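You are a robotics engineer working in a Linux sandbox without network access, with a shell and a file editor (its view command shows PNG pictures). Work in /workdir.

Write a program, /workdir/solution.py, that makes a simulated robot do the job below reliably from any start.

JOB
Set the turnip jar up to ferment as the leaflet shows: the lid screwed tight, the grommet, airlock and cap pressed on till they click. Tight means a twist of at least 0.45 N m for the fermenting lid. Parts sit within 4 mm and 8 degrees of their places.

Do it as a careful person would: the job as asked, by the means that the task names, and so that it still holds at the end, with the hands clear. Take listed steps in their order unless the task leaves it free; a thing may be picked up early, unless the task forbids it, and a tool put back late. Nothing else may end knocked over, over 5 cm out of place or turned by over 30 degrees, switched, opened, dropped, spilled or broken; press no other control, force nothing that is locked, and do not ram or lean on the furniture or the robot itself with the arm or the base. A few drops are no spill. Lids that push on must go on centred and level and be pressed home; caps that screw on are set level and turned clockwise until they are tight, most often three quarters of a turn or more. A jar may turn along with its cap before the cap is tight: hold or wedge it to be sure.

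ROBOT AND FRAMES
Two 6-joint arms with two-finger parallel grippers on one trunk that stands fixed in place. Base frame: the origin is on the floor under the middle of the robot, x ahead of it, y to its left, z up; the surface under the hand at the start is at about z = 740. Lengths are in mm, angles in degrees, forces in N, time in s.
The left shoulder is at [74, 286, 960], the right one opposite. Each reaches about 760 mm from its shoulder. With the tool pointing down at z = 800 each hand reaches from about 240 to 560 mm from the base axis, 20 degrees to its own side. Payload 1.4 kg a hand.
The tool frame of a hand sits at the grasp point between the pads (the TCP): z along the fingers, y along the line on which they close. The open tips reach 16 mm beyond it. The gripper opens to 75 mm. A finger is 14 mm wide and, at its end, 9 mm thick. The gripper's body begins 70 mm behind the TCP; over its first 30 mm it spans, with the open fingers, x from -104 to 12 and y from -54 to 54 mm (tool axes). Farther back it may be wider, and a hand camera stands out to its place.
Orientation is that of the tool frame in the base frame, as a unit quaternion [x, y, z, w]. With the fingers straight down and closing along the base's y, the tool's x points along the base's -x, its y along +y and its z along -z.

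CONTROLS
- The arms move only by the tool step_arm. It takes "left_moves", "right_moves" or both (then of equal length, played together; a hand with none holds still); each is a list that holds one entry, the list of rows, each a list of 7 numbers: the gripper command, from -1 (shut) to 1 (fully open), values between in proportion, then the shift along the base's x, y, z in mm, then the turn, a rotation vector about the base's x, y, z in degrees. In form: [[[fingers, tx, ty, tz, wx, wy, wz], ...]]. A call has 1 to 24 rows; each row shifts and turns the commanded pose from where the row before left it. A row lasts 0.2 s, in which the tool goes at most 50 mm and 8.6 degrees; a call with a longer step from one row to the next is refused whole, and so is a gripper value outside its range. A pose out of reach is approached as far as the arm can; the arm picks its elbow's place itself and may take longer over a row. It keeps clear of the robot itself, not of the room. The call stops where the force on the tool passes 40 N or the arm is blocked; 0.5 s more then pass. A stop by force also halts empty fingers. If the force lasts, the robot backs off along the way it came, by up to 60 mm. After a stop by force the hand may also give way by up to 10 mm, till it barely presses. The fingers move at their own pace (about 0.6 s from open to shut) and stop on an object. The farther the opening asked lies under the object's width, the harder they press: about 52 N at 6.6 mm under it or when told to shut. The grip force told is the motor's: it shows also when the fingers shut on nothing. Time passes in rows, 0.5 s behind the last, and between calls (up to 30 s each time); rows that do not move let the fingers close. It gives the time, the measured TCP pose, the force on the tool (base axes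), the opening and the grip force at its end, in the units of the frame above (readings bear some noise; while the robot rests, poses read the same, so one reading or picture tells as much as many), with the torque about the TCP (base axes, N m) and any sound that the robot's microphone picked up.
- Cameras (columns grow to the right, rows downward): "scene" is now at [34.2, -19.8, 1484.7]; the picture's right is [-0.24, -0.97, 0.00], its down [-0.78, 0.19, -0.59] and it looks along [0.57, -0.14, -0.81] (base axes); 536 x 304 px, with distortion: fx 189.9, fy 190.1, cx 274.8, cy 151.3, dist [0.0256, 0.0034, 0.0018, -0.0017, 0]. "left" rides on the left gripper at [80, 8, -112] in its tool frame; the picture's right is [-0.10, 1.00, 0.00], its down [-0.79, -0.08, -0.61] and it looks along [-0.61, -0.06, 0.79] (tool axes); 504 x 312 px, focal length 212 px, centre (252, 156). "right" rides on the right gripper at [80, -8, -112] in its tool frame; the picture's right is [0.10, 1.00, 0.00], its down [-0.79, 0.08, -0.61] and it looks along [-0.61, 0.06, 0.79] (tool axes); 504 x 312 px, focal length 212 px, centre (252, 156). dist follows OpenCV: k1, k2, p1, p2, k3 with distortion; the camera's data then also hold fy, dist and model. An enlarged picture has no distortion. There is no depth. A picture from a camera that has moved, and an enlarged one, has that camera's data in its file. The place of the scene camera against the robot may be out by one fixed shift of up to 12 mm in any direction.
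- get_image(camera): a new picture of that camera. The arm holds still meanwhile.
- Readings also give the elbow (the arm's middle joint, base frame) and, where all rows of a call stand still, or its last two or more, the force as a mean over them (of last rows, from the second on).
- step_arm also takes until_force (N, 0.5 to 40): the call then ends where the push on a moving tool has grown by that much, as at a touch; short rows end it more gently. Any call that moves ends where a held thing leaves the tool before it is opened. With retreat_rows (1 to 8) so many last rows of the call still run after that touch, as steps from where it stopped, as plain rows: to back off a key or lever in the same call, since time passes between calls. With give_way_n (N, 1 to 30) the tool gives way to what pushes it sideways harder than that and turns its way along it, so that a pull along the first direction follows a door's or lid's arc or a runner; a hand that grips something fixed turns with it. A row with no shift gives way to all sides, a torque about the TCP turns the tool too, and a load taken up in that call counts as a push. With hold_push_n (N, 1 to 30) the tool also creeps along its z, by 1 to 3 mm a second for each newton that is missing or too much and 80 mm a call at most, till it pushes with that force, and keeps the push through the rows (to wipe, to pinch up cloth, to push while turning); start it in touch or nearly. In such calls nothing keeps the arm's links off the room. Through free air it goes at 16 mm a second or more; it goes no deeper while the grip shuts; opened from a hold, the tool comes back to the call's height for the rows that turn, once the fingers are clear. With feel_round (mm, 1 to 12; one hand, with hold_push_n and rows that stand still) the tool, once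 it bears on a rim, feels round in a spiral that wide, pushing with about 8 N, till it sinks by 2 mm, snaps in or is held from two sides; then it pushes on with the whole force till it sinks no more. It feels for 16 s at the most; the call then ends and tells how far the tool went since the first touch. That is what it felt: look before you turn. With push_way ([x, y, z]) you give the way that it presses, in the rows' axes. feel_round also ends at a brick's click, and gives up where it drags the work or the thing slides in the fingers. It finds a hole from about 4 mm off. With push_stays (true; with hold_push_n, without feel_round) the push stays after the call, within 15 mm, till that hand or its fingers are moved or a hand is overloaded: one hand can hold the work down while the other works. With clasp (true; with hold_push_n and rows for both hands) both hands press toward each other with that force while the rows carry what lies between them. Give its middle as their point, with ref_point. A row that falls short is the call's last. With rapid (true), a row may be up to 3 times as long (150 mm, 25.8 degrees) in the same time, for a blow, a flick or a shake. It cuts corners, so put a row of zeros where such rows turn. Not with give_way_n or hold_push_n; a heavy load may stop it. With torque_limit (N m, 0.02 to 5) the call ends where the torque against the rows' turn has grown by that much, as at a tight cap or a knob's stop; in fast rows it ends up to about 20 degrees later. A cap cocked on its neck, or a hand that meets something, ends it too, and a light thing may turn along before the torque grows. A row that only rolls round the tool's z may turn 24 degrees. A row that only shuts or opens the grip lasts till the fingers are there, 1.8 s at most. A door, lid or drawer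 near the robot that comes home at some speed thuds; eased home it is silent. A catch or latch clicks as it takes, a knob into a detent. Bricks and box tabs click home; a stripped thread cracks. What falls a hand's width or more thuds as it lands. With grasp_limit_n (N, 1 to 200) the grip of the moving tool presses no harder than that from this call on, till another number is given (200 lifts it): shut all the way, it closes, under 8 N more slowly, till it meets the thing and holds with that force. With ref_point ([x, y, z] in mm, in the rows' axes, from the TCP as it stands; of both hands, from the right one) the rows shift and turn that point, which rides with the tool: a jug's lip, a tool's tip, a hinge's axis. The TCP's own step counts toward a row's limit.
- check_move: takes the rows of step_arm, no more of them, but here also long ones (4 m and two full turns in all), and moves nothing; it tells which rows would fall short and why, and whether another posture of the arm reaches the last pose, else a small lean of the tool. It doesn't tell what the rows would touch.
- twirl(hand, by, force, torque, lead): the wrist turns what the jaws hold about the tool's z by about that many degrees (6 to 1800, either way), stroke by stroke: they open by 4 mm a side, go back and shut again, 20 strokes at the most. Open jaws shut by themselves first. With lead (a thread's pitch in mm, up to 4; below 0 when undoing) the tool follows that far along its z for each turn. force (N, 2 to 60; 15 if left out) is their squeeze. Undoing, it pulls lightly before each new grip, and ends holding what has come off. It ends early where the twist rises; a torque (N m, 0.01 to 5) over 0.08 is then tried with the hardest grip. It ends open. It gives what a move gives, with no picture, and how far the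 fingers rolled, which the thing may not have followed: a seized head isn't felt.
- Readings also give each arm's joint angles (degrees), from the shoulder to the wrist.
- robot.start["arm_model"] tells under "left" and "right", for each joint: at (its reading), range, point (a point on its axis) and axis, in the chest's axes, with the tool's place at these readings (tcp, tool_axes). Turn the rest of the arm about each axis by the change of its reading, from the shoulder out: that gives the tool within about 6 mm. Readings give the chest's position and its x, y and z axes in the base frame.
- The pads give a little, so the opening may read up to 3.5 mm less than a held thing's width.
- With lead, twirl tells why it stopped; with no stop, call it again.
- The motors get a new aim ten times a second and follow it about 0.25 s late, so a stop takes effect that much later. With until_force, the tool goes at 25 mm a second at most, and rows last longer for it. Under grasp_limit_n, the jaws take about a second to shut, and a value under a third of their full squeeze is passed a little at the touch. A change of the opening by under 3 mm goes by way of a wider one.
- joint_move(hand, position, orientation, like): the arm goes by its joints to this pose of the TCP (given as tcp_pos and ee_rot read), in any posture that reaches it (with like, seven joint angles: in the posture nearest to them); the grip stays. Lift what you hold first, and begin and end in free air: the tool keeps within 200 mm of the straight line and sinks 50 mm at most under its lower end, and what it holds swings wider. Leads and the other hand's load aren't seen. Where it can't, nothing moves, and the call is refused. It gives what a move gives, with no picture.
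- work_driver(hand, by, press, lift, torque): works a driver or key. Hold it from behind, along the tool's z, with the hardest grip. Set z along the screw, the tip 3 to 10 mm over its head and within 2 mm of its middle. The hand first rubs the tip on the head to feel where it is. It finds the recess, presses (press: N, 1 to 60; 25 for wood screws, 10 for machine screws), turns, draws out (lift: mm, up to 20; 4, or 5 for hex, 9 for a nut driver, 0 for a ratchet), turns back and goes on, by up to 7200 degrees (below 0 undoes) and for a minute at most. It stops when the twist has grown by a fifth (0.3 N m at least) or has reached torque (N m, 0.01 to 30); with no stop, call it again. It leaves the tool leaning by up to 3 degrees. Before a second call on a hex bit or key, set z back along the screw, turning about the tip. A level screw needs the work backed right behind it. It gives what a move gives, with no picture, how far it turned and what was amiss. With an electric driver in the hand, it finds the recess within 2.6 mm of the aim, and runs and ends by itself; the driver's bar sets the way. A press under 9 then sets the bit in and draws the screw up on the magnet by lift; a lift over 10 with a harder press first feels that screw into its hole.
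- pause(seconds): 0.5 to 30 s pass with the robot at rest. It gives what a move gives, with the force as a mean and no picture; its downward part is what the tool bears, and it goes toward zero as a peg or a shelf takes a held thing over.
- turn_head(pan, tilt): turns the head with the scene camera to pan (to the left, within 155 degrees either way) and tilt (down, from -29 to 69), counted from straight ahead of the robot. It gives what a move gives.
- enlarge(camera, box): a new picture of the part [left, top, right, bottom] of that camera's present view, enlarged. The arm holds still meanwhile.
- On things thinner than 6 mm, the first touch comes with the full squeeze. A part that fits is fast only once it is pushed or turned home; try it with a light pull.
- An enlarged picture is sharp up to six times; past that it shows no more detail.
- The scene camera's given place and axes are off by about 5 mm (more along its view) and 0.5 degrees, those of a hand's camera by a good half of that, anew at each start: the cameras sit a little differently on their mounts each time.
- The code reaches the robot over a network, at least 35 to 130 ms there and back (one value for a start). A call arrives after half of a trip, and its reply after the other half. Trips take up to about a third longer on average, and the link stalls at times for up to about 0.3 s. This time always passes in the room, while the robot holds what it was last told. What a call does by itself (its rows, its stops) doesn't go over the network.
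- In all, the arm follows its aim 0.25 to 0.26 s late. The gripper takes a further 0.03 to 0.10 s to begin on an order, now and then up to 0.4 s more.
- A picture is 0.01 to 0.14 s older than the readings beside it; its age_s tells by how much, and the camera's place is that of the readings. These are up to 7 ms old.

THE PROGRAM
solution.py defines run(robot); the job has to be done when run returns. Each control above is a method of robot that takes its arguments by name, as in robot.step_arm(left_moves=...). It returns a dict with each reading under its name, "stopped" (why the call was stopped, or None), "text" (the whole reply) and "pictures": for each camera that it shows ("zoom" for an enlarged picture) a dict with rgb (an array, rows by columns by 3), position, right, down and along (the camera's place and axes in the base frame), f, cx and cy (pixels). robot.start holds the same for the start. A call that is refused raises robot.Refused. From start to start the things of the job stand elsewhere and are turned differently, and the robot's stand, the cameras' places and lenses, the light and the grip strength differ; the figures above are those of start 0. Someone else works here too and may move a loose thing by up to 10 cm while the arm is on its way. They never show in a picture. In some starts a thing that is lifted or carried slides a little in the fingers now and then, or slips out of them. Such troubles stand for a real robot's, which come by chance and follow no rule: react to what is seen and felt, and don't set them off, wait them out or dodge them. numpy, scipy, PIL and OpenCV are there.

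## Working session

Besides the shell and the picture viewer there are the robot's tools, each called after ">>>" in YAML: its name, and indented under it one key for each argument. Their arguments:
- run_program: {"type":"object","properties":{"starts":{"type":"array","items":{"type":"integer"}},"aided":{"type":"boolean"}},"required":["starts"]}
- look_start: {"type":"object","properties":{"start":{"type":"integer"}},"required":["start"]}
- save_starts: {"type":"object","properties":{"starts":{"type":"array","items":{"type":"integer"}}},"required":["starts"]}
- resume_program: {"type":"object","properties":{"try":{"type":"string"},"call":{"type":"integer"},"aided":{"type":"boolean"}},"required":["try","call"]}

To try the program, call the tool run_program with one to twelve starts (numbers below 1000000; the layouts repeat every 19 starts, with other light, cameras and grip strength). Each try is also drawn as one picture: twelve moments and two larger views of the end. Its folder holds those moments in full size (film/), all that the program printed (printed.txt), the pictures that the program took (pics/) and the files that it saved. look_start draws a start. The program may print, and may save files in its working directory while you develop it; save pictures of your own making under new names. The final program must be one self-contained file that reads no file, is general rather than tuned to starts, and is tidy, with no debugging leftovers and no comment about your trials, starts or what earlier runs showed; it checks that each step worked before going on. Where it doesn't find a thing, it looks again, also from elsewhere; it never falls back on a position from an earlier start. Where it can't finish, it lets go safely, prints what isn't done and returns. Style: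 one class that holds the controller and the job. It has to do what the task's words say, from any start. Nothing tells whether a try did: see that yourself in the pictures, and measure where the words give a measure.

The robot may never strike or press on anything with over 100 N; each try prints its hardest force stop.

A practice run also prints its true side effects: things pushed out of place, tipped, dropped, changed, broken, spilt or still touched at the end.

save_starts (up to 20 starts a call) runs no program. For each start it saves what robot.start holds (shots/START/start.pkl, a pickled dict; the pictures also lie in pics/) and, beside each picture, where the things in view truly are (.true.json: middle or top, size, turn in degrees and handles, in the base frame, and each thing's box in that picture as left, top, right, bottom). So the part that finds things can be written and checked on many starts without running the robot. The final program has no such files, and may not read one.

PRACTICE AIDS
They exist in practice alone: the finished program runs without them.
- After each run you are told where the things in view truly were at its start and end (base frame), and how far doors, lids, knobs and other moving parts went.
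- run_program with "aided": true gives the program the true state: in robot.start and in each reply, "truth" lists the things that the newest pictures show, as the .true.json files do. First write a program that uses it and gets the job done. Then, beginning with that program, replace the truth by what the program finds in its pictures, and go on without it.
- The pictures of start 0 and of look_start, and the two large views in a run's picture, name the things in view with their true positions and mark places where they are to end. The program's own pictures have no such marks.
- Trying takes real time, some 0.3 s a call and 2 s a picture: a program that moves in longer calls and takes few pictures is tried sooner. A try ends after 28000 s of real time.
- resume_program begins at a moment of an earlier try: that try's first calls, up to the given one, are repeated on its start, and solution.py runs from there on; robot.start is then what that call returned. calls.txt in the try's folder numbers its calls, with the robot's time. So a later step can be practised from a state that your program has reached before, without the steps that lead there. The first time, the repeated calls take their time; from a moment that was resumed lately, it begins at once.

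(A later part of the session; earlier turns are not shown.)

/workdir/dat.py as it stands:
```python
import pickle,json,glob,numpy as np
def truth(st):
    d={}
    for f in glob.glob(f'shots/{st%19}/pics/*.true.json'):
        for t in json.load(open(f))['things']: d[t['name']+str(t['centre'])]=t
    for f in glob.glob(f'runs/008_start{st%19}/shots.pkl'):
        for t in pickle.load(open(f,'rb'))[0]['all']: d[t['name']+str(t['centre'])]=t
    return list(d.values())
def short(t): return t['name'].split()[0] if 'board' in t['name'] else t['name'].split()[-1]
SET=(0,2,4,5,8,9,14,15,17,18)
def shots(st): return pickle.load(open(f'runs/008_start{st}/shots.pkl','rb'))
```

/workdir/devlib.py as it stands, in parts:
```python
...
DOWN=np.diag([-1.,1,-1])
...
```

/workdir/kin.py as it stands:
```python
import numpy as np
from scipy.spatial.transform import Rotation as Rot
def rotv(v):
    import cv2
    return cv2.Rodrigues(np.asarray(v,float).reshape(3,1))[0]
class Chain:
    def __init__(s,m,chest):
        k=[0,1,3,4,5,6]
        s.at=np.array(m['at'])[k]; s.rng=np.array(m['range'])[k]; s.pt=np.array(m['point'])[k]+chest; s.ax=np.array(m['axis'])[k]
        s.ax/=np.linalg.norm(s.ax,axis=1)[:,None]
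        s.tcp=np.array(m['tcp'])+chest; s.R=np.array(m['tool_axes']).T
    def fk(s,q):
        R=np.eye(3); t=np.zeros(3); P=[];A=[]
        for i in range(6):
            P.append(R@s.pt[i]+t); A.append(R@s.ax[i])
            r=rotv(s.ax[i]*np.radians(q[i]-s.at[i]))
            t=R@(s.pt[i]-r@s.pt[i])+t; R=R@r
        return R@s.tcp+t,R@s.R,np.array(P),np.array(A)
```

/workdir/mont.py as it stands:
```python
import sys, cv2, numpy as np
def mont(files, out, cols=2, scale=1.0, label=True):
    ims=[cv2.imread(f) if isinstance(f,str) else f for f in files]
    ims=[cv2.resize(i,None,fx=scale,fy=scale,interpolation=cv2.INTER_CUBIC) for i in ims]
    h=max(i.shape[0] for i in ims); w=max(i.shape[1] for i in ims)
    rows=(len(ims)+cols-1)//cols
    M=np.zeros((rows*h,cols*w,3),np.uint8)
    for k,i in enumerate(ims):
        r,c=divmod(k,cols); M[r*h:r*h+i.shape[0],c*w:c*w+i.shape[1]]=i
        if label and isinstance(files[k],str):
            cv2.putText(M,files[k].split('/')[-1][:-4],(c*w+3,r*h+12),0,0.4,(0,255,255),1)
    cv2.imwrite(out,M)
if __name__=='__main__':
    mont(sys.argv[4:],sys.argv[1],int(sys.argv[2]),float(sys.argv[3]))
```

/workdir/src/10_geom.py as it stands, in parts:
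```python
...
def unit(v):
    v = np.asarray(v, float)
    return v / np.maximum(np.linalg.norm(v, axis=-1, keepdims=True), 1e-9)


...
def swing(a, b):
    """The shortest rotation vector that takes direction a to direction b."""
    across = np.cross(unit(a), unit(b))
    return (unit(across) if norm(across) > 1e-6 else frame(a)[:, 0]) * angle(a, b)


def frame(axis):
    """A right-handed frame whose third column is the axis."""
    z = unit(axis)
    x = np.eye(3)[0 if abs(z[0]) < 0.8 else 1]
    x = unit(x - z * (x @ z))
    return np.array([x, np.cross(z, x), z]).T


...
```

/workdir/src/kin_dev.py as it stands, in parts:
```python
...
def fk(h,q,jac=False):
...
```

View /workdir/tmp/a.png

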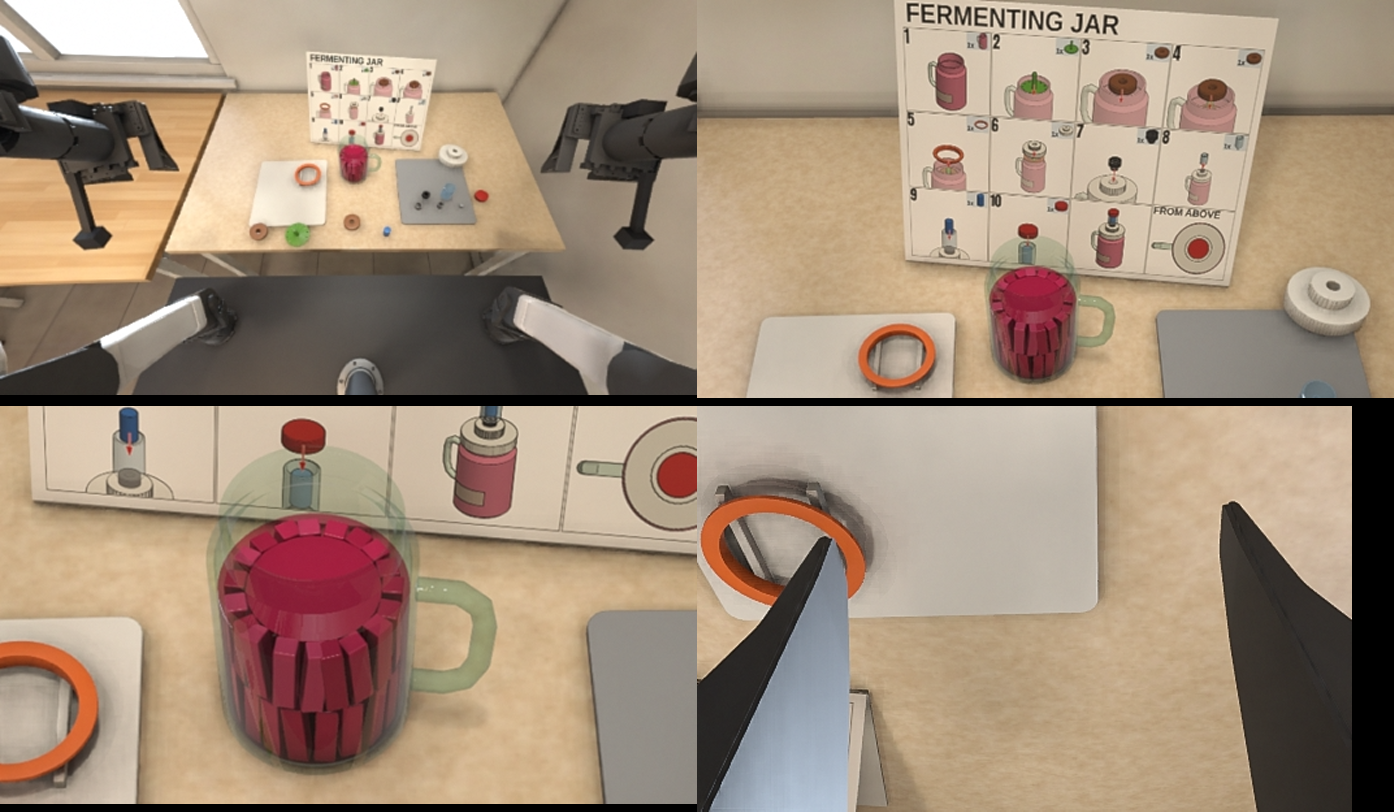

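```bash
cd /workdir && cat > tmp/v2.py <<'E'
import sys; sys.path.insert(0,'/workdir')
from vdev import *
from kin import *
R=pickle.load(open('tmp/R.pkl','rb'))
print(R[0][4])
for st,m,s,col,t,f in R:
    if f.score<0.5 or m in('jar',): continue
    h=s['cam']; Rt=Rotation.from_quat(s['read'][h+'_ee_rot']).as_matrix(); p=np.array(s['read'][h+'_tcp_pos'])
    d=(f.at-np.array(t['centre']))@Rt
    print(st,h[0],m.ljust(8),'sc %.2f'%f.score,'err tool',d.round(1),'base',(f.at-np.array(t['centre'])).round(1),'tilt',t.get('tilt'),(swing(UP,f.axis)@Rt).round(1),'rel',((np.array(t['centre'])-p)@Rt).round(0),np.array(s['read'][h+'_joint angles'])[[0,1,3,4,5,6]].round(0))
E
python tmp/v2.py
```

```text
{'name': 'stoneware weight', 'centre': [352.0, 22.0, 747.0], 'size': [54.0, 54.0, 14.0], 'yaw': -129.0, 'tilt': 0, 'foot_top_z': [740.0, 754.0]}
0 l weight   sc 0.78 err tool [-5.4  3.4  2.3] base [ 6.6 -1.7 -0.5] tilt 0 [-2.4  0.6  0.8] rel [ 8. -0. 72.] [ 43.  27. 110.  25.  90.  -0.]
0 l gasket   sc 0.89 err tool [-2.2  7.4  3.3] base [ 5.2  6.2 -1.9] tilt 0 [-2.4  0.2  1.2] rel [ 47.  -1. 173.] [15. 24. 87. 42. 90. -0.]
0 l follower sc 0.97 err tool [-3.1  4.7  0.1] base [4.8 3.1 0.1] tilt 7 [-4.7 -5.6  0.2] rel [ 6. -0. 70.] [ 24.  16. 119.  42.  90.  -0.]
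0 l weight   sc 0.57 err tool [-2.4  4.7  3.9] base [ 2.3  4.8 -3.9] tilt 11 [ 7.6 -1.9 -0.2] rel [ 5.  1. 70.] [ -2.  18. 122.  39.  90.   0.]
0 r cap      sc 0.84 err tool [-4.2 -0.8  4.6] base [ 5.  -2.2 -3. ] tilt 0 [ 0.6  0.3 -0.2] rel [ 7.  0. 73.] [-16.  27. 110.  25.  89.  -1.]
0 r cup      sc 0.76 err tool [-7.4 -0.5  8.3] base [ 9.4  0.  -6. ] tilt 0 [ 0.9 -1.4 -0.3] rel [ 6.  1. 72.] [  2.  21. 108.  35.  89.  -1.]
0 r grommet  sc 0.79 err tool [-4.2 -2.8  3.2] base [ 5.4 -1.7 -1.8] tilt 0 [ 0.3  1.8 -0.1] rel [ 9. -2. 74.] [ 12.  24. 110.  28.  89.  -1.]
2 l weight   sc 0.59 err tool [-8.8 -1.6  1.6] base [ 5.6 -7.1  0.4] tilt 0 [ 0.6  6.3 -0.2] rel [ 33.   2. 181.] [40. 16. 96. 54. 89. -1.]
2 l gasket   sc 0.75 err tool [-5.  -1.   2.2] base [ 5.2 -2.   0.4] tilt 0 [-1.  -0.6  0.6] rel [ 9. -0. 73.] [ 10.  32. 101.  18.  90.  -0.]
2 l follower sc 0.92 err tool [-2.7  1.   1.4] base [ 2.9  1.2 -0.8] tilt 0 [-1.  -0.7  0.2] rel [ 6.  2. 73.] [ -4.  20. 111.  35.  90.  -0.]
2 r grommet  sc 0.82 err tool [-0.9 -1.   9.7] base [ 4.1 -1.5 -8.8] tilt 0 [ 2.2  1.9 -0.8] rel [ 8.  2. 73.] [ -8.  27. 108.  24.  90.  -1.]
2 r lid      sc 0.63 err tool [ 0.  -2.2 10.9] base [  4.1  -1.7 -10.2] tilt 0 [ 1.9  1.3 -0.7] rel [ 7. -1. 73.] [  5.  26. 106.  27.  89.  -1.]
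2 r cup      sc 0.58 err tool [-5.8 -3.6 18.6] base [ 15.9  -2.1 -11.6] tilt 0 [ 2.1  2.4 -1.5] rel [12. -6. 75.] [ 5. 38. 90. 16. 90. -1.]
2 r cap      sc 0.73 err tool [-1.5 -8.8  8.4] base [ 8.8 -3.8 -7.7] tilt 0 [ 2.  -0.  -0.6] rel [ 38.  -2. 180.] [42. 18. 94. 52. 89. -1.]
2 r weight   sc 0.82 err tool [-3.  -8.6 14.7] base [ 13.6  -2.3 -10.5] tilt 0 [ 1.2  0.6 -0.8] rel [ 71.  -5. 185.] [28. 42. 60. 44. 90. -0.]
4 l follower sc 0.95 err tool [-17.7 -16.3  -3.6] base [  1.  -21.8  10.7] tilt 7 [-3.3  0.2  1.5] rel [ 39.  -1. 156.] [39. 25. 87. 43. 89. -1.]
4 l weight   sc 0.72 err tool [-10.2 -10.1  -0.8] base [  3.6 -12.8   5.3] tilt 0 [ 1.  -4.  -0.5] rel [ 9.  0. 73.] [ 25.  31. 104.  19.  90.  -0.]
4 l gasket   sc 0.87 err tool [-16.8  -8.   -0.7] base [  9.8 -12.3  10. ] tilt 0 [ 0.8 -4.  -0.6] rel [ 65.   1. 173.] [20. 34. 73. 38. 90. -1.]
4 l weight   sc 0.75 err tool [-8.  -0.7  0.4] base [ 7.6 -1.1  2.3] tilt 15 [13.4 -4.6 -4.8] rel [ 7.  1. 73.] [  2.  27. 108.  25.  90.  -1.]
4 r cap      sc 0.87 err tool [-8.1 -4.9  0.1] base [ 5.  -6.8  4.1] tilt 0 [ 2.3 -2.4 -1.5] rel [10.  1. 73.] [-19.  36. 100.  13.  90.  -1.]
4 r grommet  sc 0.77 err tool [-5.7 -0.   3. ] base [ 6.  -0.4 -2.1] tilt 0 [ 1.4 -2.1 -0.2] rel [ 6. -1. 72.] [ -4.  21. 117.  34.  90.   0.]
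4 r cup      sc 0.67 err tool [-12.2   4.5   9.3] base [13.1  7.7 -5.1] tilt 0 [ 1.   0.3 -0.3] rel [ 8. -1. 73.] [ 13.  22. 107.  33.  90.   0.]
5 l grommet  sc 0.81 err tool [-27.5 -11.2  -7.5] base [ 12.9 -19.2  20.1] tilt 0 [ 0.6 -5.4 -0.3] rel [ 56.   5. 182.] [27. 25. 87. 39. 90. -0.]
5 l gasket   sc 0.78 err tool [-9.1 -4.9 -8.8] base [ 5.1 -5.5 11.3] tilt 0 [ 0.  -5.6  0. ] rel [ 7.  2. 72.] [  6.  25. 108.  27.  90.  -0.]
5 l follower sc 0.96 err tool [-5.5 -3.2 -3.9] base [ 5.3 -3.4  4. ] tilt 0 [-0.1 -5.   0. ] rel [ 5.  4. 71.] [  2.  12. 123.  44.  90.  -0.]
5 l weight   sc 0.71 err tool [-9.8  6.9 -9.5] base [ 2.7  8.  12.8] tilt 0 [-0.8 -5.4  0.4] rel [10.  4. 73.] [-16.  30. 104.  20.  90.  -0.]
5 l weight   sc 0.54 err tool [-7.7 11.7 -4.4] base [ 1.  13.8  4.9] tilt 0 [ 0.6  2.6 -0. ] rel [ 4.  1. 72.] [-29.  18. 120.  38.  90.  -1.]
5 r cap      sc 0.76 err tool [5.2 1.3 2.3] base [-5.   1.6 -2.6] tilt 0 [ 1.   2.3 -0.1] rel [ 6.  0. 71.] [ -3.  19. 120.  37.  90.  -0.]
5 r lid      sc 0.65 err tool [ 8.2 -2.   6.2] base [-3.8 -3.8 -9. ] tilt 0 [ 0.3  2.7 -0.1] rel [ 9. -1. 73.] [ 23.  28. 104.  24.  90.  -0.]
5 r cup      sc 0.68 err tool [ 6.1 -4.7  3.5] base [-1.5 -7.4 -3.8] tilt 0 [-0.3  1.3  0. ] rel [ 5. -1. 72.] [ 40.  15. 119.  43.  90.  -0.]
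5 r bell     sc 0.69 err tool [11.8 -4.6  2.5] base [ -5.2 -10.7  -5. ] tilt 0 [ 0.5  3.  -0.1] rel [ 13.  -1. 172.] [41. 14. 98. 56. 89. -0.]
8 l follower sc 0.91 err tool [-4.4 -7.2 -3. ] base [-2.6 -7.4  4.4] tilt 0 [ 2.9 -1.9 -1. ] rel [ 8.  0. 72.] [ 42.  25. 108.  28.  89.  -1.]
8 l gasket   sc 0.82 err tool [-7.9 -3.7  0.7] base [ 5.6 -5.5  3.9] tilt 0 [ 1.9 -2.6 -1.3] rel [ 61.   4. 169.] [15. 28. 83. 34. 90. -1.]
8 l weight   sc 0.68 err tool [-1.3 -4.2 -0.1] base [-0.  -4.4  0.3] tilt 0 [ 2.7  0.2 -0.4] rel [ 5. -0. 72.] [ 16.  21. 117.  33.  90.  -0.]
8 l weight   sc 0.76 err tool [-3.7  1.8  0.8] base [3.9 1.2 0.7] tilt 0 [ 2.2 -2.  -0.9] rel [ 8.  1. 72.] [  7.  28. 107.  24.  90.  -1.]
8 r cap      sc 0.87 err tool [-4.4 -0.6  2.1] base [ 4.7 -1.3  0.2] tilt 0 [-1.1 -1.   0.6] rel [10.  1. 74.] [ -9.  32. 102.  18.  89.  -0.]
8 r bell     sc 0.51 err tool [-4.3  5.5  2.4] base [2.6 6.9 0. ] tilt 0 [-0.7 -0.6  0.4] rel [ 51.  -0. 179.] [20. 24. 86. 40. 89.  0.]
8 r grommet  sc 0.79 err tool [-3.2  3.4  0.4] base [0.7 4.6 0.7] tilt 0 [-1.7 -0.2  0.6] rel [ 8. -2. 72.] [ 35.  27. 109.  24.  90.   0.]
9 l weight   sc 0.61 err tool [-3.8 -6.2 -5.8] base [-2.4 -6.3  6.4] tilt 0 [ 0.3  6.6 -0.1] rel [ 22.   1. 182.] [45. 14. 99. 58. 90. -0.]
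9 l gasket   sc 0.79 err tool [-1.5 -1.2 -4.1] base [-0.3 -1.2  4.3] tilt 0 [ 0.2 -1.7 -0.1] rel [ 31.  -1. 174.] [12. 19. 93. 48. 90. -1.]
9 l follower sc 0.91 err tool [ 0.6  2.1 -6.5] base [-3.6  1.7  5.6] tilt 0 [ 0.1 -1.5 -0.1] rel [10.  2. 74.] [ -6.  29. 102.  23.  90.  -0.]
9 r cup      sc 0.79 err tool [2.9 1.2 0.6] base [-3.   0.7 -0.6] tilt 0 [0.3 1.  0. ] rel [ 3. -1. 72.] [  9.   6. 130.  43.  89.  -1.]
9 r lid      sc 0.62 err tool [4.9 1.5 4. ] base [-4.   0.8 -5.1] tilt 0 [ 0.6  3.1 -0.1] rel [ 6. -1. 72.] [ 11.  22. 111.  32.  90.  -0.]
9 r cap      sc 0.99 err tool [ 9.8 -2.6  1.9] base [-4.9 -5.7 -7.1] tilt 0 [ 0.8  0.7 -0.5] rel [ 69.  -4. 181.] [29. 28. 83. 35. 89. -0.]
14 l grommet  sc 0.68 err tool [-3.4 -1.5  1.9] base [ 2.  -3.5 -1.2] tilt 0 [ 0.9 -2.7 -0.2] rel [ 31.   1. 177.] [37. 16. 97. 55. 89. -1.]
14 l gasket   sc 0.71 err tool [ 0.9 -0.6 -2. ] base [-1.7 -0.5  1.4] tilt 0 [-0.9 -0.9  0.4] rel [ 8. -0. 73.] [  2.  28. 105.  24.  90.  -1.]
14 l follower sc 0.90 err tool [ 2.4  3.4 -1.5] base [-2.5  3.4  1.4] tilt 0 [-1.2 -0.4  0.1] rel [ 4.  3. 72.] [ -0.  16. 118.  42.  90.  -1.]
14 l weight   sc 0.73 err tool [ 0.9  3.4 -1.2] base [-1.9  3.   0.8] tilt 0 [-0.8 -0.8  0.3] rel [ 9.  2. 73.] [-13.  28. 107.  24.  90.  -0.]
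14 l weight   sc 0.58 err tool [ 1.2  4.6 -1. ] base [-3.5  3.3  0.7] tilt 17 [11.4  8.9 -2.6] rel [ 7. -0. 73.] [-30.  22. 113.  31.  90.  -1.]
14 r lid      sc 0.55 err tool [-1.9  4.9  0.9] base [1.8 5.  0.3] tilt 6 [-4.   0.4  2.8] rel [11.  0. 73.] [ 2. 36. 96. 13. 89. -0.]
14 r cap      sc 0.70 err tool [-0.7  4.1  1.4] base [-1.1  4.1 -1.3] tilt 0 [ 0.8 -0.3 -0.1] rel [ 5. -1. 71.] [ 25.  19. 120.  37.  89.  -0.]
14 r cup      sc 0.60 err tool [-7.7  3.8 16.9] base [  6.1  11.4 -13.9] tilt 0 [0.1 2.  0. ] rel [ 19.  -1. 162.] [44. 17. 94. 51. 89. -0.]
15 l bell     sc 0.59 err tool [-35.3 -19.2   2.2] base [  8.5 -33.   21.5] tilt 0 [ 1.7 -5.5 -1.5] rel [ 91.   6. 167.] [40. 58. 33. 47. 90. -1.]
15 l weight   sc 0.73 err tool [-29.8 -28.   -1.7] base [ -6.7 -38.5  12.2] tilt 0 [ 1.3 -5.1 -0.4] rel [ 39.  -0. 179.] [54. 22. 90. 48. 90.  0.]
15 l gasket   sc 0.80 err tool [-23.2 -18.8  -1.8] base [  7.7 -26.2  12.2] tilt 0 [ 1.9 -5.6 -0.9] rel [ 44.   1. 174.] [30. 23. 88. 42. 90. -0.]
15 l follower sc 0.94 err tool [-6.8 -9.8  1.7] base [  3.9 -11.3  -1.3] tilt 0 [ 1.7 -4.7 -0.1] rel [ 3.  4. 71.] [ 16.  16. 118.  42.  90.  -0.]
15 l weight   sc 0.56 err tool [-11.7  -7.3   2.4] base [10.3 -9.4  1.1] tilt 0 [ 1.1 -0.5 -0.3] rel [ 5.  3. 73.] [ 10.  25. 110.  28.  90.  -0.]
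15 r cup      sc 0.54 err tool [-7.6 -2.6  5.2] base [ 5.6 -7.  -3.4] tilt 0 [ 1.7  0.6 -0.4] rel [ 6. -4. 72.] [-36.  21. 111.  35.  89.  -1.]
15 r cap      sc 0.91 err tool [-4.1  0.6 -1.8] base [ 2.9 -0.3  3.5] tilt 0 [ 0.7 -1.6 -0.3] rel [ 9. -0. 74.] [-19.  31. 102.  19.  90.  -1.]
15 r lid      sc 0.65 err tool [-4.6  1.6 -0.2] base [4.1 1.7 1.8] tilt 0 [ 0.4 -1.1 -0.2] rel [ 31.  -2. 170.] [ 2. 20. 91. 48. 90. -0.]
17 l follower sc 0.98 err tool [ 7.8 -8.4 -2.4] base [-11.2  -3.5  -0.7] tilt 0 [ 5.   1.3 -2. ] rel [ 44.  -1. 153.] [27. 22. 90. 46. 90. -1.]
17 l gasket   sc 0.80 err tool [5.2 0.7 1.5] base [-2.9  1.7 -4.3] tilt 0 [ 4.9  1.2 -3.5] rel [11.  3. 74.] [17. 41. 89. 14. 90. -1.]
17 l weight   sc 0.70 err tool [ 3.4 -3.2  1.4] base [-3.8 -2.2 -2.3] tilt 0 [ 4.9  1.5 -1.3] rel [ 7. -1. 73.] [ 17.  24. 112.  30.  90.  -1.]
17 l weight   sc 0.75 err tool [ 1.8 -3.   3.7] base [ 0.5 -3.  -4.1] tilt 11 [13.7  0.4 -8.2] rel [11.  1. 74.] [ -3.  34. 101.  14.  90.  -0.]
17 r cup      sc 0.56 err tool [-8.8 -3.9  9. ] base [ 8.8 -6.4 -7.5] tilt 0 [ 0.9  0.6 -0.2] rel [ 6. -4. 72.] [-15.  18. 114.  38.  90.  -0.]
17 r grommet  sc 0.79 err tool [-6.   1.7 -0.4] base [5.3 1.9 2.7] tilt 0 [ 0.6 -1.5 -0.3] rel [10. -2. 75.] [  2.  28. 105.  24.  90.   0.]
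17 r cap      sc 0.90 err tool [-9.1  4.4  2.5] base [ 7.7  7.  -0.8] tilt 13 [  0.6 -19.7  -0.3] rel [ 27.  -2. 178.] [18. 14. 98. 57. 90.  0.]
17 r lid      sc 0.59 err tool [-10.4   1.3  -0.7] base [7.6 3.4 6.4] tilt 6 [ 4.7 -0.7 -3.1] rel [ 60.  -8. 171.] [16. 37. 68. 40. 90.  0.]
18 l bell     sc 0.76 err tool [-12.9   4.2   5. ] base [13.4 -3.8  3.6] tilt 0 [-1.7 -1.5  1.2] rel [ 79.   3. 174.] [32. 41. 61. 41. 90. -1.]
18 l cup      sc 0.58 err tool [-17.3  -2.5  18.6] base [ 10.  -18.1 -14.9] tilt 0 [-1.3  0.1  0.3] rel [ 25.   0. 154.] [53. 16. 97. 56. 90. -1.]
18 l gasket   sc 0.80 err tool [-9.2  1.5  5. ] base [10.2 -2.4 -1.4] tilt 0 [-1.5 -1.7  0.6] rel [ 26.  -3. 175.] [21. 19. 93. 47. 90. -1.]
18 l follower sc 0.95 err tool [-6.5 -4.2  4.1] base [ 3.5 -7.2 -3.7] tilt 0 [-0.5 -1.   0. ] rel [ 5. -0. 71.] [ 31.  16. 118.  42.  90.  -1.]
18 l weight   sc 0.74 err tool [-5.  -0.4  4.7] base [ 6.4 -0.5 -2.4] tilt 0 [-1.8 -1.1  0.8] rel [ 7. -3. 72.] [  1.  29. 106.  22.  90.  -1.]
18 l weight   sc 0.75 err tool [-2.8  1.7  6.7] base [ 2.8  1.8 -6.6] tilt 0 [-1.6 -1.7  0. ] rel [ 4.  1. 71.] [ -2.  13. 128.  39.  90.  -0.]
18 r lid      sc 0.60 err tool [3.2 1.7 2.4] base [-1.8  2.5 -3. ] tilt 5 [-3.7  3.1  0.9] rel [ 6.  1. 71.] [-19.  22. 112.  32.  90.  -0.]
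18 r cap      sc 0.54 err tool [0.1 2.  4.7] base [-0.5  1.9 -4.7] tilt 0 [-5.2 -0.8  0.1] rel [ 3. -1. 70.] [ 13.   9. 135.  35.  89.  -0.]
6 r lid      sc 0.59 err tool [2.8 7.  4.2] base [-5.   5.8 -4.1] tilt 0 [-0.6  2.1 -0. ] rel [-111.    0.  109.] [17. 54. 49. 81. 90. -1.]
6 r grommet  sc 0.76 err tool [0.6 5.3 5.2] base [-3.3  4.1 -5.1] tilt 0 [-0.7  2.3 -0. ] rel [-106.   -2.  120.] [ 32.  15. 111.  56.  90.   0.]
6 r grommet  sc 0.60 err tool [-0.5 -1.1  5.5] base [ 3.   0.6 -4.8] tilt 0 [ 0.5  1.2 -0.2] rel [-37.  -2.  83.] [ 32.   8. 138.   8.  90.   0.]
6 r cup      sc 0.62 err tool [-3.4  3.   9.7] base [ 3.2  3.1 -9.7] tilt 0 [ 0.4 -0.5  0. ] rel [-97.  -2. 115.] [ 2. 60. 33. 87. 90. -0.]
6 r cup      sc 0.60 err tool [-4.9 -0.5 12.5] base [10.  -0.3 -9. ] tilt 0 [ 1.  -0.8 -0.5] rel [-31.   0.  83.] [ 2. 37. 88. 28. 90.  0.]
6 r cap      sc 0.82 err tool [1.5 5.  6.3] base [-1.1  5.1 -6.3] tilt 13 [-13.    4.4  -0.2] rel [-103.    0.  121.] [ -5.  18. 108.  54.  90.   1.]
6 r cap      sc 0.82 err tool [1.5 3.  7.3] base [ 2.1  2.8 -7.2] tilt 13 [-10.6   4.2   5.1] rel [-39.   3.  85.] [ -6.  10. 136.   7.  90.  -0.]
6 l follower sc 0.98 err tool [ -9.   -1.7 -10.3] base [ 8.6 -3.1 10.3] tilt 0 [-1.2 -5.8  0. ] rel [-95.   4. 119.] [ 10.   1. 125.  54.  90.   0.]
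6 l follower sc 0.95 err tool [ -9.8  -2.7 -16.7] base [ 1.3 -3.  19.3] tilt 0 [-1.5 -6.4  0.7] rel [-44.  -1.  82.] [ 10. -10. 152.  13.  90.  -0.]
6 l weight   sc 0.57 err tool [-13.9  10.   -1.8] base [12.  12.3  1.4] tilt 0 [ 1.  -2.5  0. ] rel [-66.  -1. 116.] [-10.  -0. 132.  49.  90.   0.]
6 l weight   sc 0.55 err tool [-20.8  10.4  -3.1] base [15.4 13.4 11.7] tilt 0 [ 0.4 -2.9 -0.2] rel [ 29.   1. 153.] [-10. -25. 144.  36.  90.   0.]
6 l gasket   sc 0.84 err tool [-11.4  -6.7 -10.2] base [10.5 -8.5  9.8] tilt 0 [-0.9 -6.2 -0. ] rel [-100.   -1.  121.] [ 9. 42. 69. 70. 90.  0.]
6 l gasket   sc 0.80 err tool [-13.4  -3.1 -13.4] base [ 4.9 -3.9 18.1] tilt 0 [-1.4 -6.2  0.7] rel [-22.   0.  94.] [  9.  27. 108.  17.  90.  -0.]
6 r lid      sc 0.63 err tool [ 1.7 -2.3  3.7] base [ 0.7 -2.2 -4.1] tilt 0 [ 0.8  2.  -0.4] rel [25. -7. 66.] [18. 49. 68. 38. 90.  0.]
6 r grommet  sc 0.81 err tool [ 2.  -1.9  6. ] base [ 2.9 -0.4 -6. ] tilt 0 [ 1.   2.1 -0.8] rel [12. -6. 78.] [ 32.   6. 144.  -8.  90.   1.]
6 r grommet  sc 0.78 err tool [-0.1 -2.3  4.1] base [ 2.7 -1.1 -3.7] tilt 0 [ 0.6  2.1 -0.3] rel [17. -7. 64.] [ 32.  19. 120.  17.  90.   1.]
6 r cup      sc 0.58 err tool [-0.6 -3.2 15.7] base [12.3 -2.8 -9.9] tilt 0 [ 0.2  1.4 -0.2] rel [ 17. -10.  79.] [  3.  29. 112. -10.  91.   1.]
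6 r cup      sc 0.54 err tool [-1.9 -2.6  8.3] base [ 5.3 -2.4 -6.8] tilt 0 [ 0.8 -0.7 -0.4] rel [26. -9. 69.] [ 3. 53. 56. 46. 91.  1.]
6 r cap      sc 0.81 err tool [ 4.7 -0.3  6.9] base [ 2.1 -0.4 -8.1] tilt 13 [-6.9  4.4  7.9] rel [13. -9. 75.] [ -3.  10. 154. -32.  91.   1.]
6 l follower sc 0.93 err tool [-13.2  -2.6 -16.3] base [-0.4 -2.6 20.9] tilt 0 [-1.1 -6.4  0.9] rel [14. 12. 75.] [ 12. -12. 156.  -3.  91.   2.]
6 l follower sc 0.88 err tool [-7.7 -2.5 -9.6] base [ 2.6 -3.  12. ] tilt 0 [-1.3 -6.   0.6] rel [21. 10. 60.] [ 12.   5. 135.  15.  90.   1.]
6 l weight   sc 0.71 err tool [-9.4  5.1 -6.7] base [ 5.2  5.7 10. ] tilt 0 [-1.5 -6.1  0.7] rel [25. 10. 64.] [-6. 33. 99. 23. 91.  1.]
6 l gasket   sc 0.77 err tool [-16.9  -5.7 -15.9] base [-1.7 -5.4 23.2] tilt 0 [-0.9 -6.2  1.1] rel [20.  6. 76.] [ 10.  24. 128. -20.  91.   2.]
6 l gasket   sc 0.79 err tool [-10.2  -4.8  -7.1] base [ 5.5 -5.6 10.7] tilt 0 [-1.2 -6.3  0.5] rel [25.  6. 67.] [10. 41. 84. 30. 91.  1.]
```

```bash
cd /workdir && cat > tmp/v3.py <<'E'
import sys; sys.path.insert(0,'/workdir')
from vdev import *
exec(open('src/kin_dev.py').read().split('class JDev')[0]); DOWN=np.diag([-1.,1,-1])
from scipy.optimize import least_squares
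R=pickle.load(open('tmp/R.pkl','rb'))
G={}
for st,m,s,col,t,f in R:
    if f.score<0.55 or m in('jar','cup'): continue
    if m=='weight' and f.score<0.68: continue
    h=s['cam']; q=np.array(s['read'][h+'_joint angles'])[[0,1,3,4,5,6]]
    Rt=Rotation.from_quat(s['read'][h+'_ee_rot']).as_matrix(); p=np.array(s['read'][h+'_tcp_pos'])
    G.setdefault((st,h),[]).append(dict(m=m,q=q,loc=(f.at-p)@Rt,ax=f.axis@Rt,eye=(np.array(s['position'])-p)@Rt,X=np.array(t['centre'],float),tilt=t['tilt']))
def res(x,h,L,sag):
    r=[]
    for o in L:
        p,Rm=fk(h,o['q']+x[:6]+sag(o['q'],h)); d=(o['X']-p)@Rm-x[6:9]-o['loc']
        u=unit(o['loc']-o['eye']); F=frame(u); d=d@F
        r+=list(d/[0.8,0.8,2.5])
        r+=list((Rm@o['ax'])[:2]*57.3/0.5) if o['tilt']==0 and o['m'] not in('bell',) else [0,0]
    return np.array(r)
def run(sag,sig=np.array([1,1,1,2,2,2,2.5,2.5,2.5]),pr=True):
    tot=0;X=[]
    for (st,h),L in G.items():
        s=least_squares(lambda x:np.r_[res(x,h,L,sag),x/sig],np.zeros(9),loss='soft_l1')
        r=res(s.x,h,L,sag).reshape(-1,5)*[.8,.8,2.5,.5,.5]; tot+=s.cost; X.append(s.x)
        if pr: print(st,h[0],len(L),s.x.round(1),'rms',np.sqrt((r**2).mean(0)).round(1))
    X=np.array(X)
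    if pr: print('mean',X.mean(0),'sd',X.std(0),tot)
    return tot
run(lambda q,h:0)
E
python tmp/v3.py
```

```text
0 l 3 [-0.7 -0.5  0.9 -0.8 -2.1  1.7  1.9  1.8 -1.2] rms [0.8 0.2 1.6 0.1 0.2]
0 r 2 [-0.1 -0.9  0.9 -0.3 -0.5  0.1  2.9  0.2 -0.6] rms [0.1 1.3 1.  1.  0.1]
2 l 2 [-0.7  0.4 -0.1  0.4 -1.1  0.4  0.2 -0.6 -1.8] rms [0.5 0.4 1.3 0.1 0.1]
2 r 4 [-0.3 -0.4 -0.4  0.5 -2.1  0.4  3.6 -3.7 -6.6] rms [1.  1.4 2.6 1.  0.2]
4 l 4 [-0.1  1.1 -1.1  3.9  1.5  0.7 -7.8  0.6  0.7] rms [1.8 5.1 1.8 0.2 0.1]
4 r 2 [ 0.7  0.9 -1.   2.1 -0.8  3.3 -1.6 -7.2 -2.2] rms [0.5 1.7 0.7 0.1 0.4]
5 l 4 [ -0.6   2.7  -1.9   4.5   0.1  -0.8 -12.   -0.3   0.9] rms [3.1 6.8 1.  0.3 0.6]
5 r 3 [ 0.1 -1.2  1.  -2.2 -1.1 -1.3  1.8 -2.2 -1.8] rms [0.6 1.9 1.6 0.1 0. ]
8 l 4 [ 1.4  1.3 -1.5  2.   2.6 -0.1 -1.3  0.9 -1.2] rms [0.8 3.4 1.1 1.1 0.3]
8 r 2 [ 0.8 -0.1  0.1  0.5  1.8  0.2  0.  -0.5 -0.4] rms [0.1 1.2 0.9 0.3 0.1]
9 l 2 [ 0.5  0.9 -0.7  1.1  0.8  1.1 -4.8  0.1  1.6] rms [0.4 1.  1.5 0.4 0.2]
9 r 2 [ 0.  -0.9  0.3 -0.9 -0.3  1.6  0.7 -3.2  0.1] rms [0.3 0.9 1.  1.2 0.4]
14 l 4 [-0.5  0.6 -1.4  1.8 -0.8 -0.1 -1.6 -0.8  1.6] rms [1.1 2.6 1.8 0.4 1.3]
14 r 2 [-0.4  0.1 -0.1  0.4 -0.5 -0.6 -0.2 -3.  -0.7] rms [0.1 0.3 0.3 0.1 0.3]
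15 l 4 [-0.7  3.3 -4.2  6.1  2.1  0.2 -1.7  0.2 -0.8] rms [3.3 5.  1.8 0.3 0.4]
15 r 2 [-0.1  0.7 -0.2  0.6  0.4  1.7 -1.1 -0.4 -0.8] rms [0.4 0.7 1.  0.3 0.4]
17 l 4 [ 1.5 -0.1  0.9 -2.4  3.3 -5.   1.  -5.1 -3.6] rms [1.  1.2 2.1 0.3 0.3]
17 r 3 [ 0.2  0.3 -0.3  1.4  1.2  2.8 -0.4 -1.3  0.1] rms [0.1 0.4 1.2 0.1 0.4]
18 l 5 [-0.4  0.5 -1.2  2.1 -0.5  3.6  0.8  2.6 -2.7] rms [1.7 2.3 0.4 0.3 0.5]
18 r 1 [-0.1 -0.3 -0.2 -0.1  0.3 -0.1 -0.1 -0.1 -0.3] rms [0.  0.  0.2 0.  0. ]
6 r 9 [-0.2 -0.9  1.  -1.8  0.6  3.1  5.1  2.  -2.5] rms [1.8 1.2 1.5 0.4 0.2]
6 l 9 [ -0.9   1.1  -0.9   5.8  -1.2   1.  -18.5   2.2   9. ] rms [5.1 3.1 4.1 0.3 0.1]
mean [-0.02  0.4  -0.46  1.13  0.17  0.63 -1.5  -0.8  -0.6 ] sd [0.64 1.09 1.18 2.28 1.43 1.8  5.17 2.38 2.76] 334.9402536067955
```

```bash
cd /workdir && cat > tmp/v4.py <<'E'
exec(open('tmp/v3.py').read().split('def res')[0])
def res(x,h,L):
    r=[]
    for o in L:
        p,Rm=fk(h,o['q']+x[:6]); p=p+x[9:12]; d=(o['X']-p)@Rm-x[6:9]-o['loc']
        u=unit(o['loc']-o['eye']); F=frame(u); d=d@F
        r+=list(d/[0.8,0.8,2.5])
        r+=list((Rm@o['ax'])[:2]*57.3/0.5) if o['tilt']==0 and o['m'] not in('bell',) else [0,0]
    return np.array(r)
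sig=np.array([1.5,1.5,1.5,2,2,2,2,2,2,15,15,15]);tot=0;X=[]
for (st,h),L in G.items():
    s=least_squares(lambda x:np.r_[res(x,h,L),x/sig],np.zeros(12),loss='soft_l1')
    r=res(s.x,h,L).reshape(-1,5)*[.8,.8,2.5,.5,.5]; tot+=s.cost; X.append(s.x)
    q0=np.array(pickle.load(open(f'shots/{st}/start.pkl','rb'))[h+'_joint angles'])[[0,1,3,4,5,6]]
    print(st,h[0],len(L),s.x.round(1),'rms',np.sqrt((r**2).mean(0)).round(1),'at start',(fk(h,q0+s.x[:6])[0]+s.x[9:]-fk(h,q0)[0]).round(0))
X=np.array(X);print('mean',X.mean(0),'sd',X.std(0),tot)
E
python tmp/v4.py
```

```text
0 l 3 [-0.6 -0.8  0.7 -0.1 -2.8  0.3  0.8 -0.5 -0.6  1.5  4.9 -2.1] rms [0.3 0.3 1.  0.2 0.1] at start [-3.  3.  1.]
0 r 2 [-0.1 -0.7  0.4 -0.4 -0.4  0.2  0.4 -0.  -0.1 -6.   0.6 -0.8] rms [0.  0.1 0.5 0.8 0.1] at start [-7.  1.  1.]
2 l 2 [-0.6  0.4  0.5 -0.1 -1.1  0.3  0.6 -0.5 -0.9  2.   1.1  3.4] rms [0.4 0.4 1.4 0.1 0.1] at start [1. 1. 0.]
2 r 4 [-0.3 -0.4 -0.9  0.9 -1.4  1.2  1.2 -1.3 -4.1 -5.5 -1.2 -1.2] rms [1.2 0.4 1.8 0.9 0.3] at start [-4.  2.  4.]
4 l 4 [ 0.7 -1.1  1.7  3.7  1.5  0.6  1.   0.2 -0.8 23.4 -1.   0.1] rms [0.2 0.4 2.2 0.2 0.1] at start [ 7. 15.  1.]
4 r 2 [  0.7   1.3   0.6   0.5  -1.    3.2   0.6  -0.8  -2.    6.1 -10.    8.3] rms [0.5 0.3 2.3 0.2 0.2] at start [ 7. -1.  1.]
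5 l 4 [ 0.6 -0.6  1.1  5.  -0.1 -0.3  0.1 -0.8 -0.2 26.9  6.2 -7.1] rms [0.2 0.6 1.2 0.3 0.5] at start [ 2.  8. -4.]
5 r 3 [-0.1 -0.3  0.2 -2.3 -0.4 -0.2  0.  -0.7 -0.2 -6.8 -1.5  3.2] rms [0.1 0.3 0.8 0.1 0.3] at start [-1.  5.  3.]
8 l 4 [ 1.4 -1.1  0.3  2.9  2.6 -0.3  1.   0.2 -1.6 13.1 -3.7 -7.3] rms [0.3 0.6 1.6 1.2 0.3] at start [ 1. -9. -0.]
8 r 2 [ 0.5 -0.5  0.8  0.3  1.6 -0.1  0.4  0.  -0.2  3.1  1.7  0.6] rms [0.1 0.1 0.7 0.4 0.1] at start [-0. -2. -0.]
9 l 2 [ 0.4  0.4  0.1  1.   0.1 -0.1 -0.2 -0.1  0.1 10.1  1.7 -0. ] rms [0.1 0.  0.2 0.1 0.1] at start [ 5.  2. -1.]
9 r 2 [ 0.  -0.  -0.2 -1.7 -0.7  0.4 -0.  -0.3  0.2 -5.5 -5.5  2.9] rms [0.1 0.1 0.9 1.1 0.3] at start [-1.  1.  3.]
14 l 4 [-0.7 -0.8 -0.2  1.9 -1.2 -0.6  0.3 -1.3 -0.4  9.1 -0.  -5.3] rms [0.2 0.6 1.1 0.4 1.4] at start [ 1.  1. -0.]
14 r 2 [-0.5  0.2  0.1  0.2 -0.7 -0.4  0.2 -0.6 -0.9  2.7 -2.5  1.4] rms [0.2 0.1 1.1 0.  0.2] at start [ 3. -4.  0.]
15 l 4 [ 0.3  0.5 -2.1  7.1  2.2  0.9  4.  -0.4 -2.2 21.8 -1.3 -9.9] rms [1.6 1.1 1.9 0.3 0.5] at start [1. 3. 2.]
15 r 2 [-0.6  0.4  0.6  0.3 -0.2  0.9  0.4 -0.2 -0.3  5.5  1.1  3.4] rms [0.2 0.2 1.3 0.2 0.2] at start [ 2. -0.  0.]
17 l 4 [ 1.3  0.3 -0.4 -1.4  4.2 -3.7  0.2  0.1 -0.4 -8.5 -7.7 -0.6] rms [0.2 0.2 1.2 0.1 0.3] at start [-4.  4.  1.]
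17 r 3 [ 0.5  0.3  0.8  0.5  0.2  1.3  0.5 -0.3 -0.4  5.3 -5.8  4.5] rms [0.2 0.3 0.8 0.1 0.2] at start [ 3. -0.  1.]
18 l 5 [ 0.3  0.5 -0.1  1.2 -0.9  2.7  1.4  0.3 -4.3  5.8  7.5  2.1] rms [0.4 1.4 1.3 0.4 0.3] at start [-0.  5.  1.]
18 r 1 [-0.1 -0.1 -0.1 -0.1  0.1 -0.  -0.  -0.  -0.   0.5 -1.4  1.5] rms [0. 0. 0. 0. 0.] at start [ 1. -2.  3.]
6 r 9 [-0.  -0.2  1.2 -2.8  0.6  2.9  4.8  1.6  0.2 -2.9 -1.8  7.4] rms [0.9 1.  0.6 0.3 0.2] at start [ 2. -5.  2.]
6 l 9 [-1.1  0.   0.2  5.9 -1.3  1.  -0.2 -0.8  0.8 27.2 -1.8 -3.7] rms [0.7 0.9 1.4 0.2 0.1] at start [ 6. 10.  1.]
mean [ 0.1  -0.1   0.24  1.03  0.03  0.46  0.8  -0.28 -0.82  5.86 -0.92  0.04] sd [ 0.62  0.6   0.76  2.48  1.53  1.39  1.22  0.61  1.27 10.58  4.08  4.49] 120.43210080654784
```

```bash
cd /workdir
cat > tmp/v1.py <<'E'
import sys; sys.path.insert(0,'/workdir')
from vdev import *
S=pickle.load(open('runs/007_start6/shots.pkl','rb'))
for i,s in enumerate(S[:20]): print(i,s['tag'],s['cam'],s['rgb'].shape,round(s['f']),s['read']['left_finger_gap'],s['read']['right_finger_gap'])
mont([S[i]['rgb'][:,:,::-1].copy() for i in (0,1,5,9,12,13,16,17,18)],'tmp/a.png',3,1.)
E
python tmp/v1.py
```

```text
0 fing1_full left (312, 504, 3) 212 74.9 75.0
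1 fing1 left (312, 504, 3) 591 74.9 75.0
2 fing1_full right (312, 504, 3) 212 74.9 75.0
3 fing1 right (312, 504, 3) 591 74.9 75.0
4 fing0.4_full left (312, 504, 3) 212 53.1 75.0
5 fing0.4 left (312, 504, 3) 591 53.1 75.0
6 fing0.4_full right (312, 504, 3) 212 53.1 52.8
7 fing0.4 right (312, 504, 3) 591 53.1 52.8
8 fing-0.3_full left (312, 504, 3) 212 25.7 52.8
9 fing-0.3 left (312, 504, 3) 591 25.7 52.8
10 fing-0.3_full right (312, 504, 3) 212 25.7 25.9
11 fing-0.3 right (312, 504, 3) 591 25.7 25.9
12 fing-1_full left (312, 504, 3) 212 0.0 25.9
13 fing-1 left (312, 504, 3) 591 0.0 25.9
14 fing-1_full right (312, 504, 3) 212 0.0 0.0
15 fing-1 right (312, 504, 3) 591 0.0 0.0
16 side_full right (312, 504, 3) 212 74.9 74.7
17 side_s_full scene (304, 536, 3) 236 74.9 74.7
18 side right (312, 504, 3) 356 74.9 74.7
19 lid_full right (312, 504, 3) 212 74.9 74.7
```

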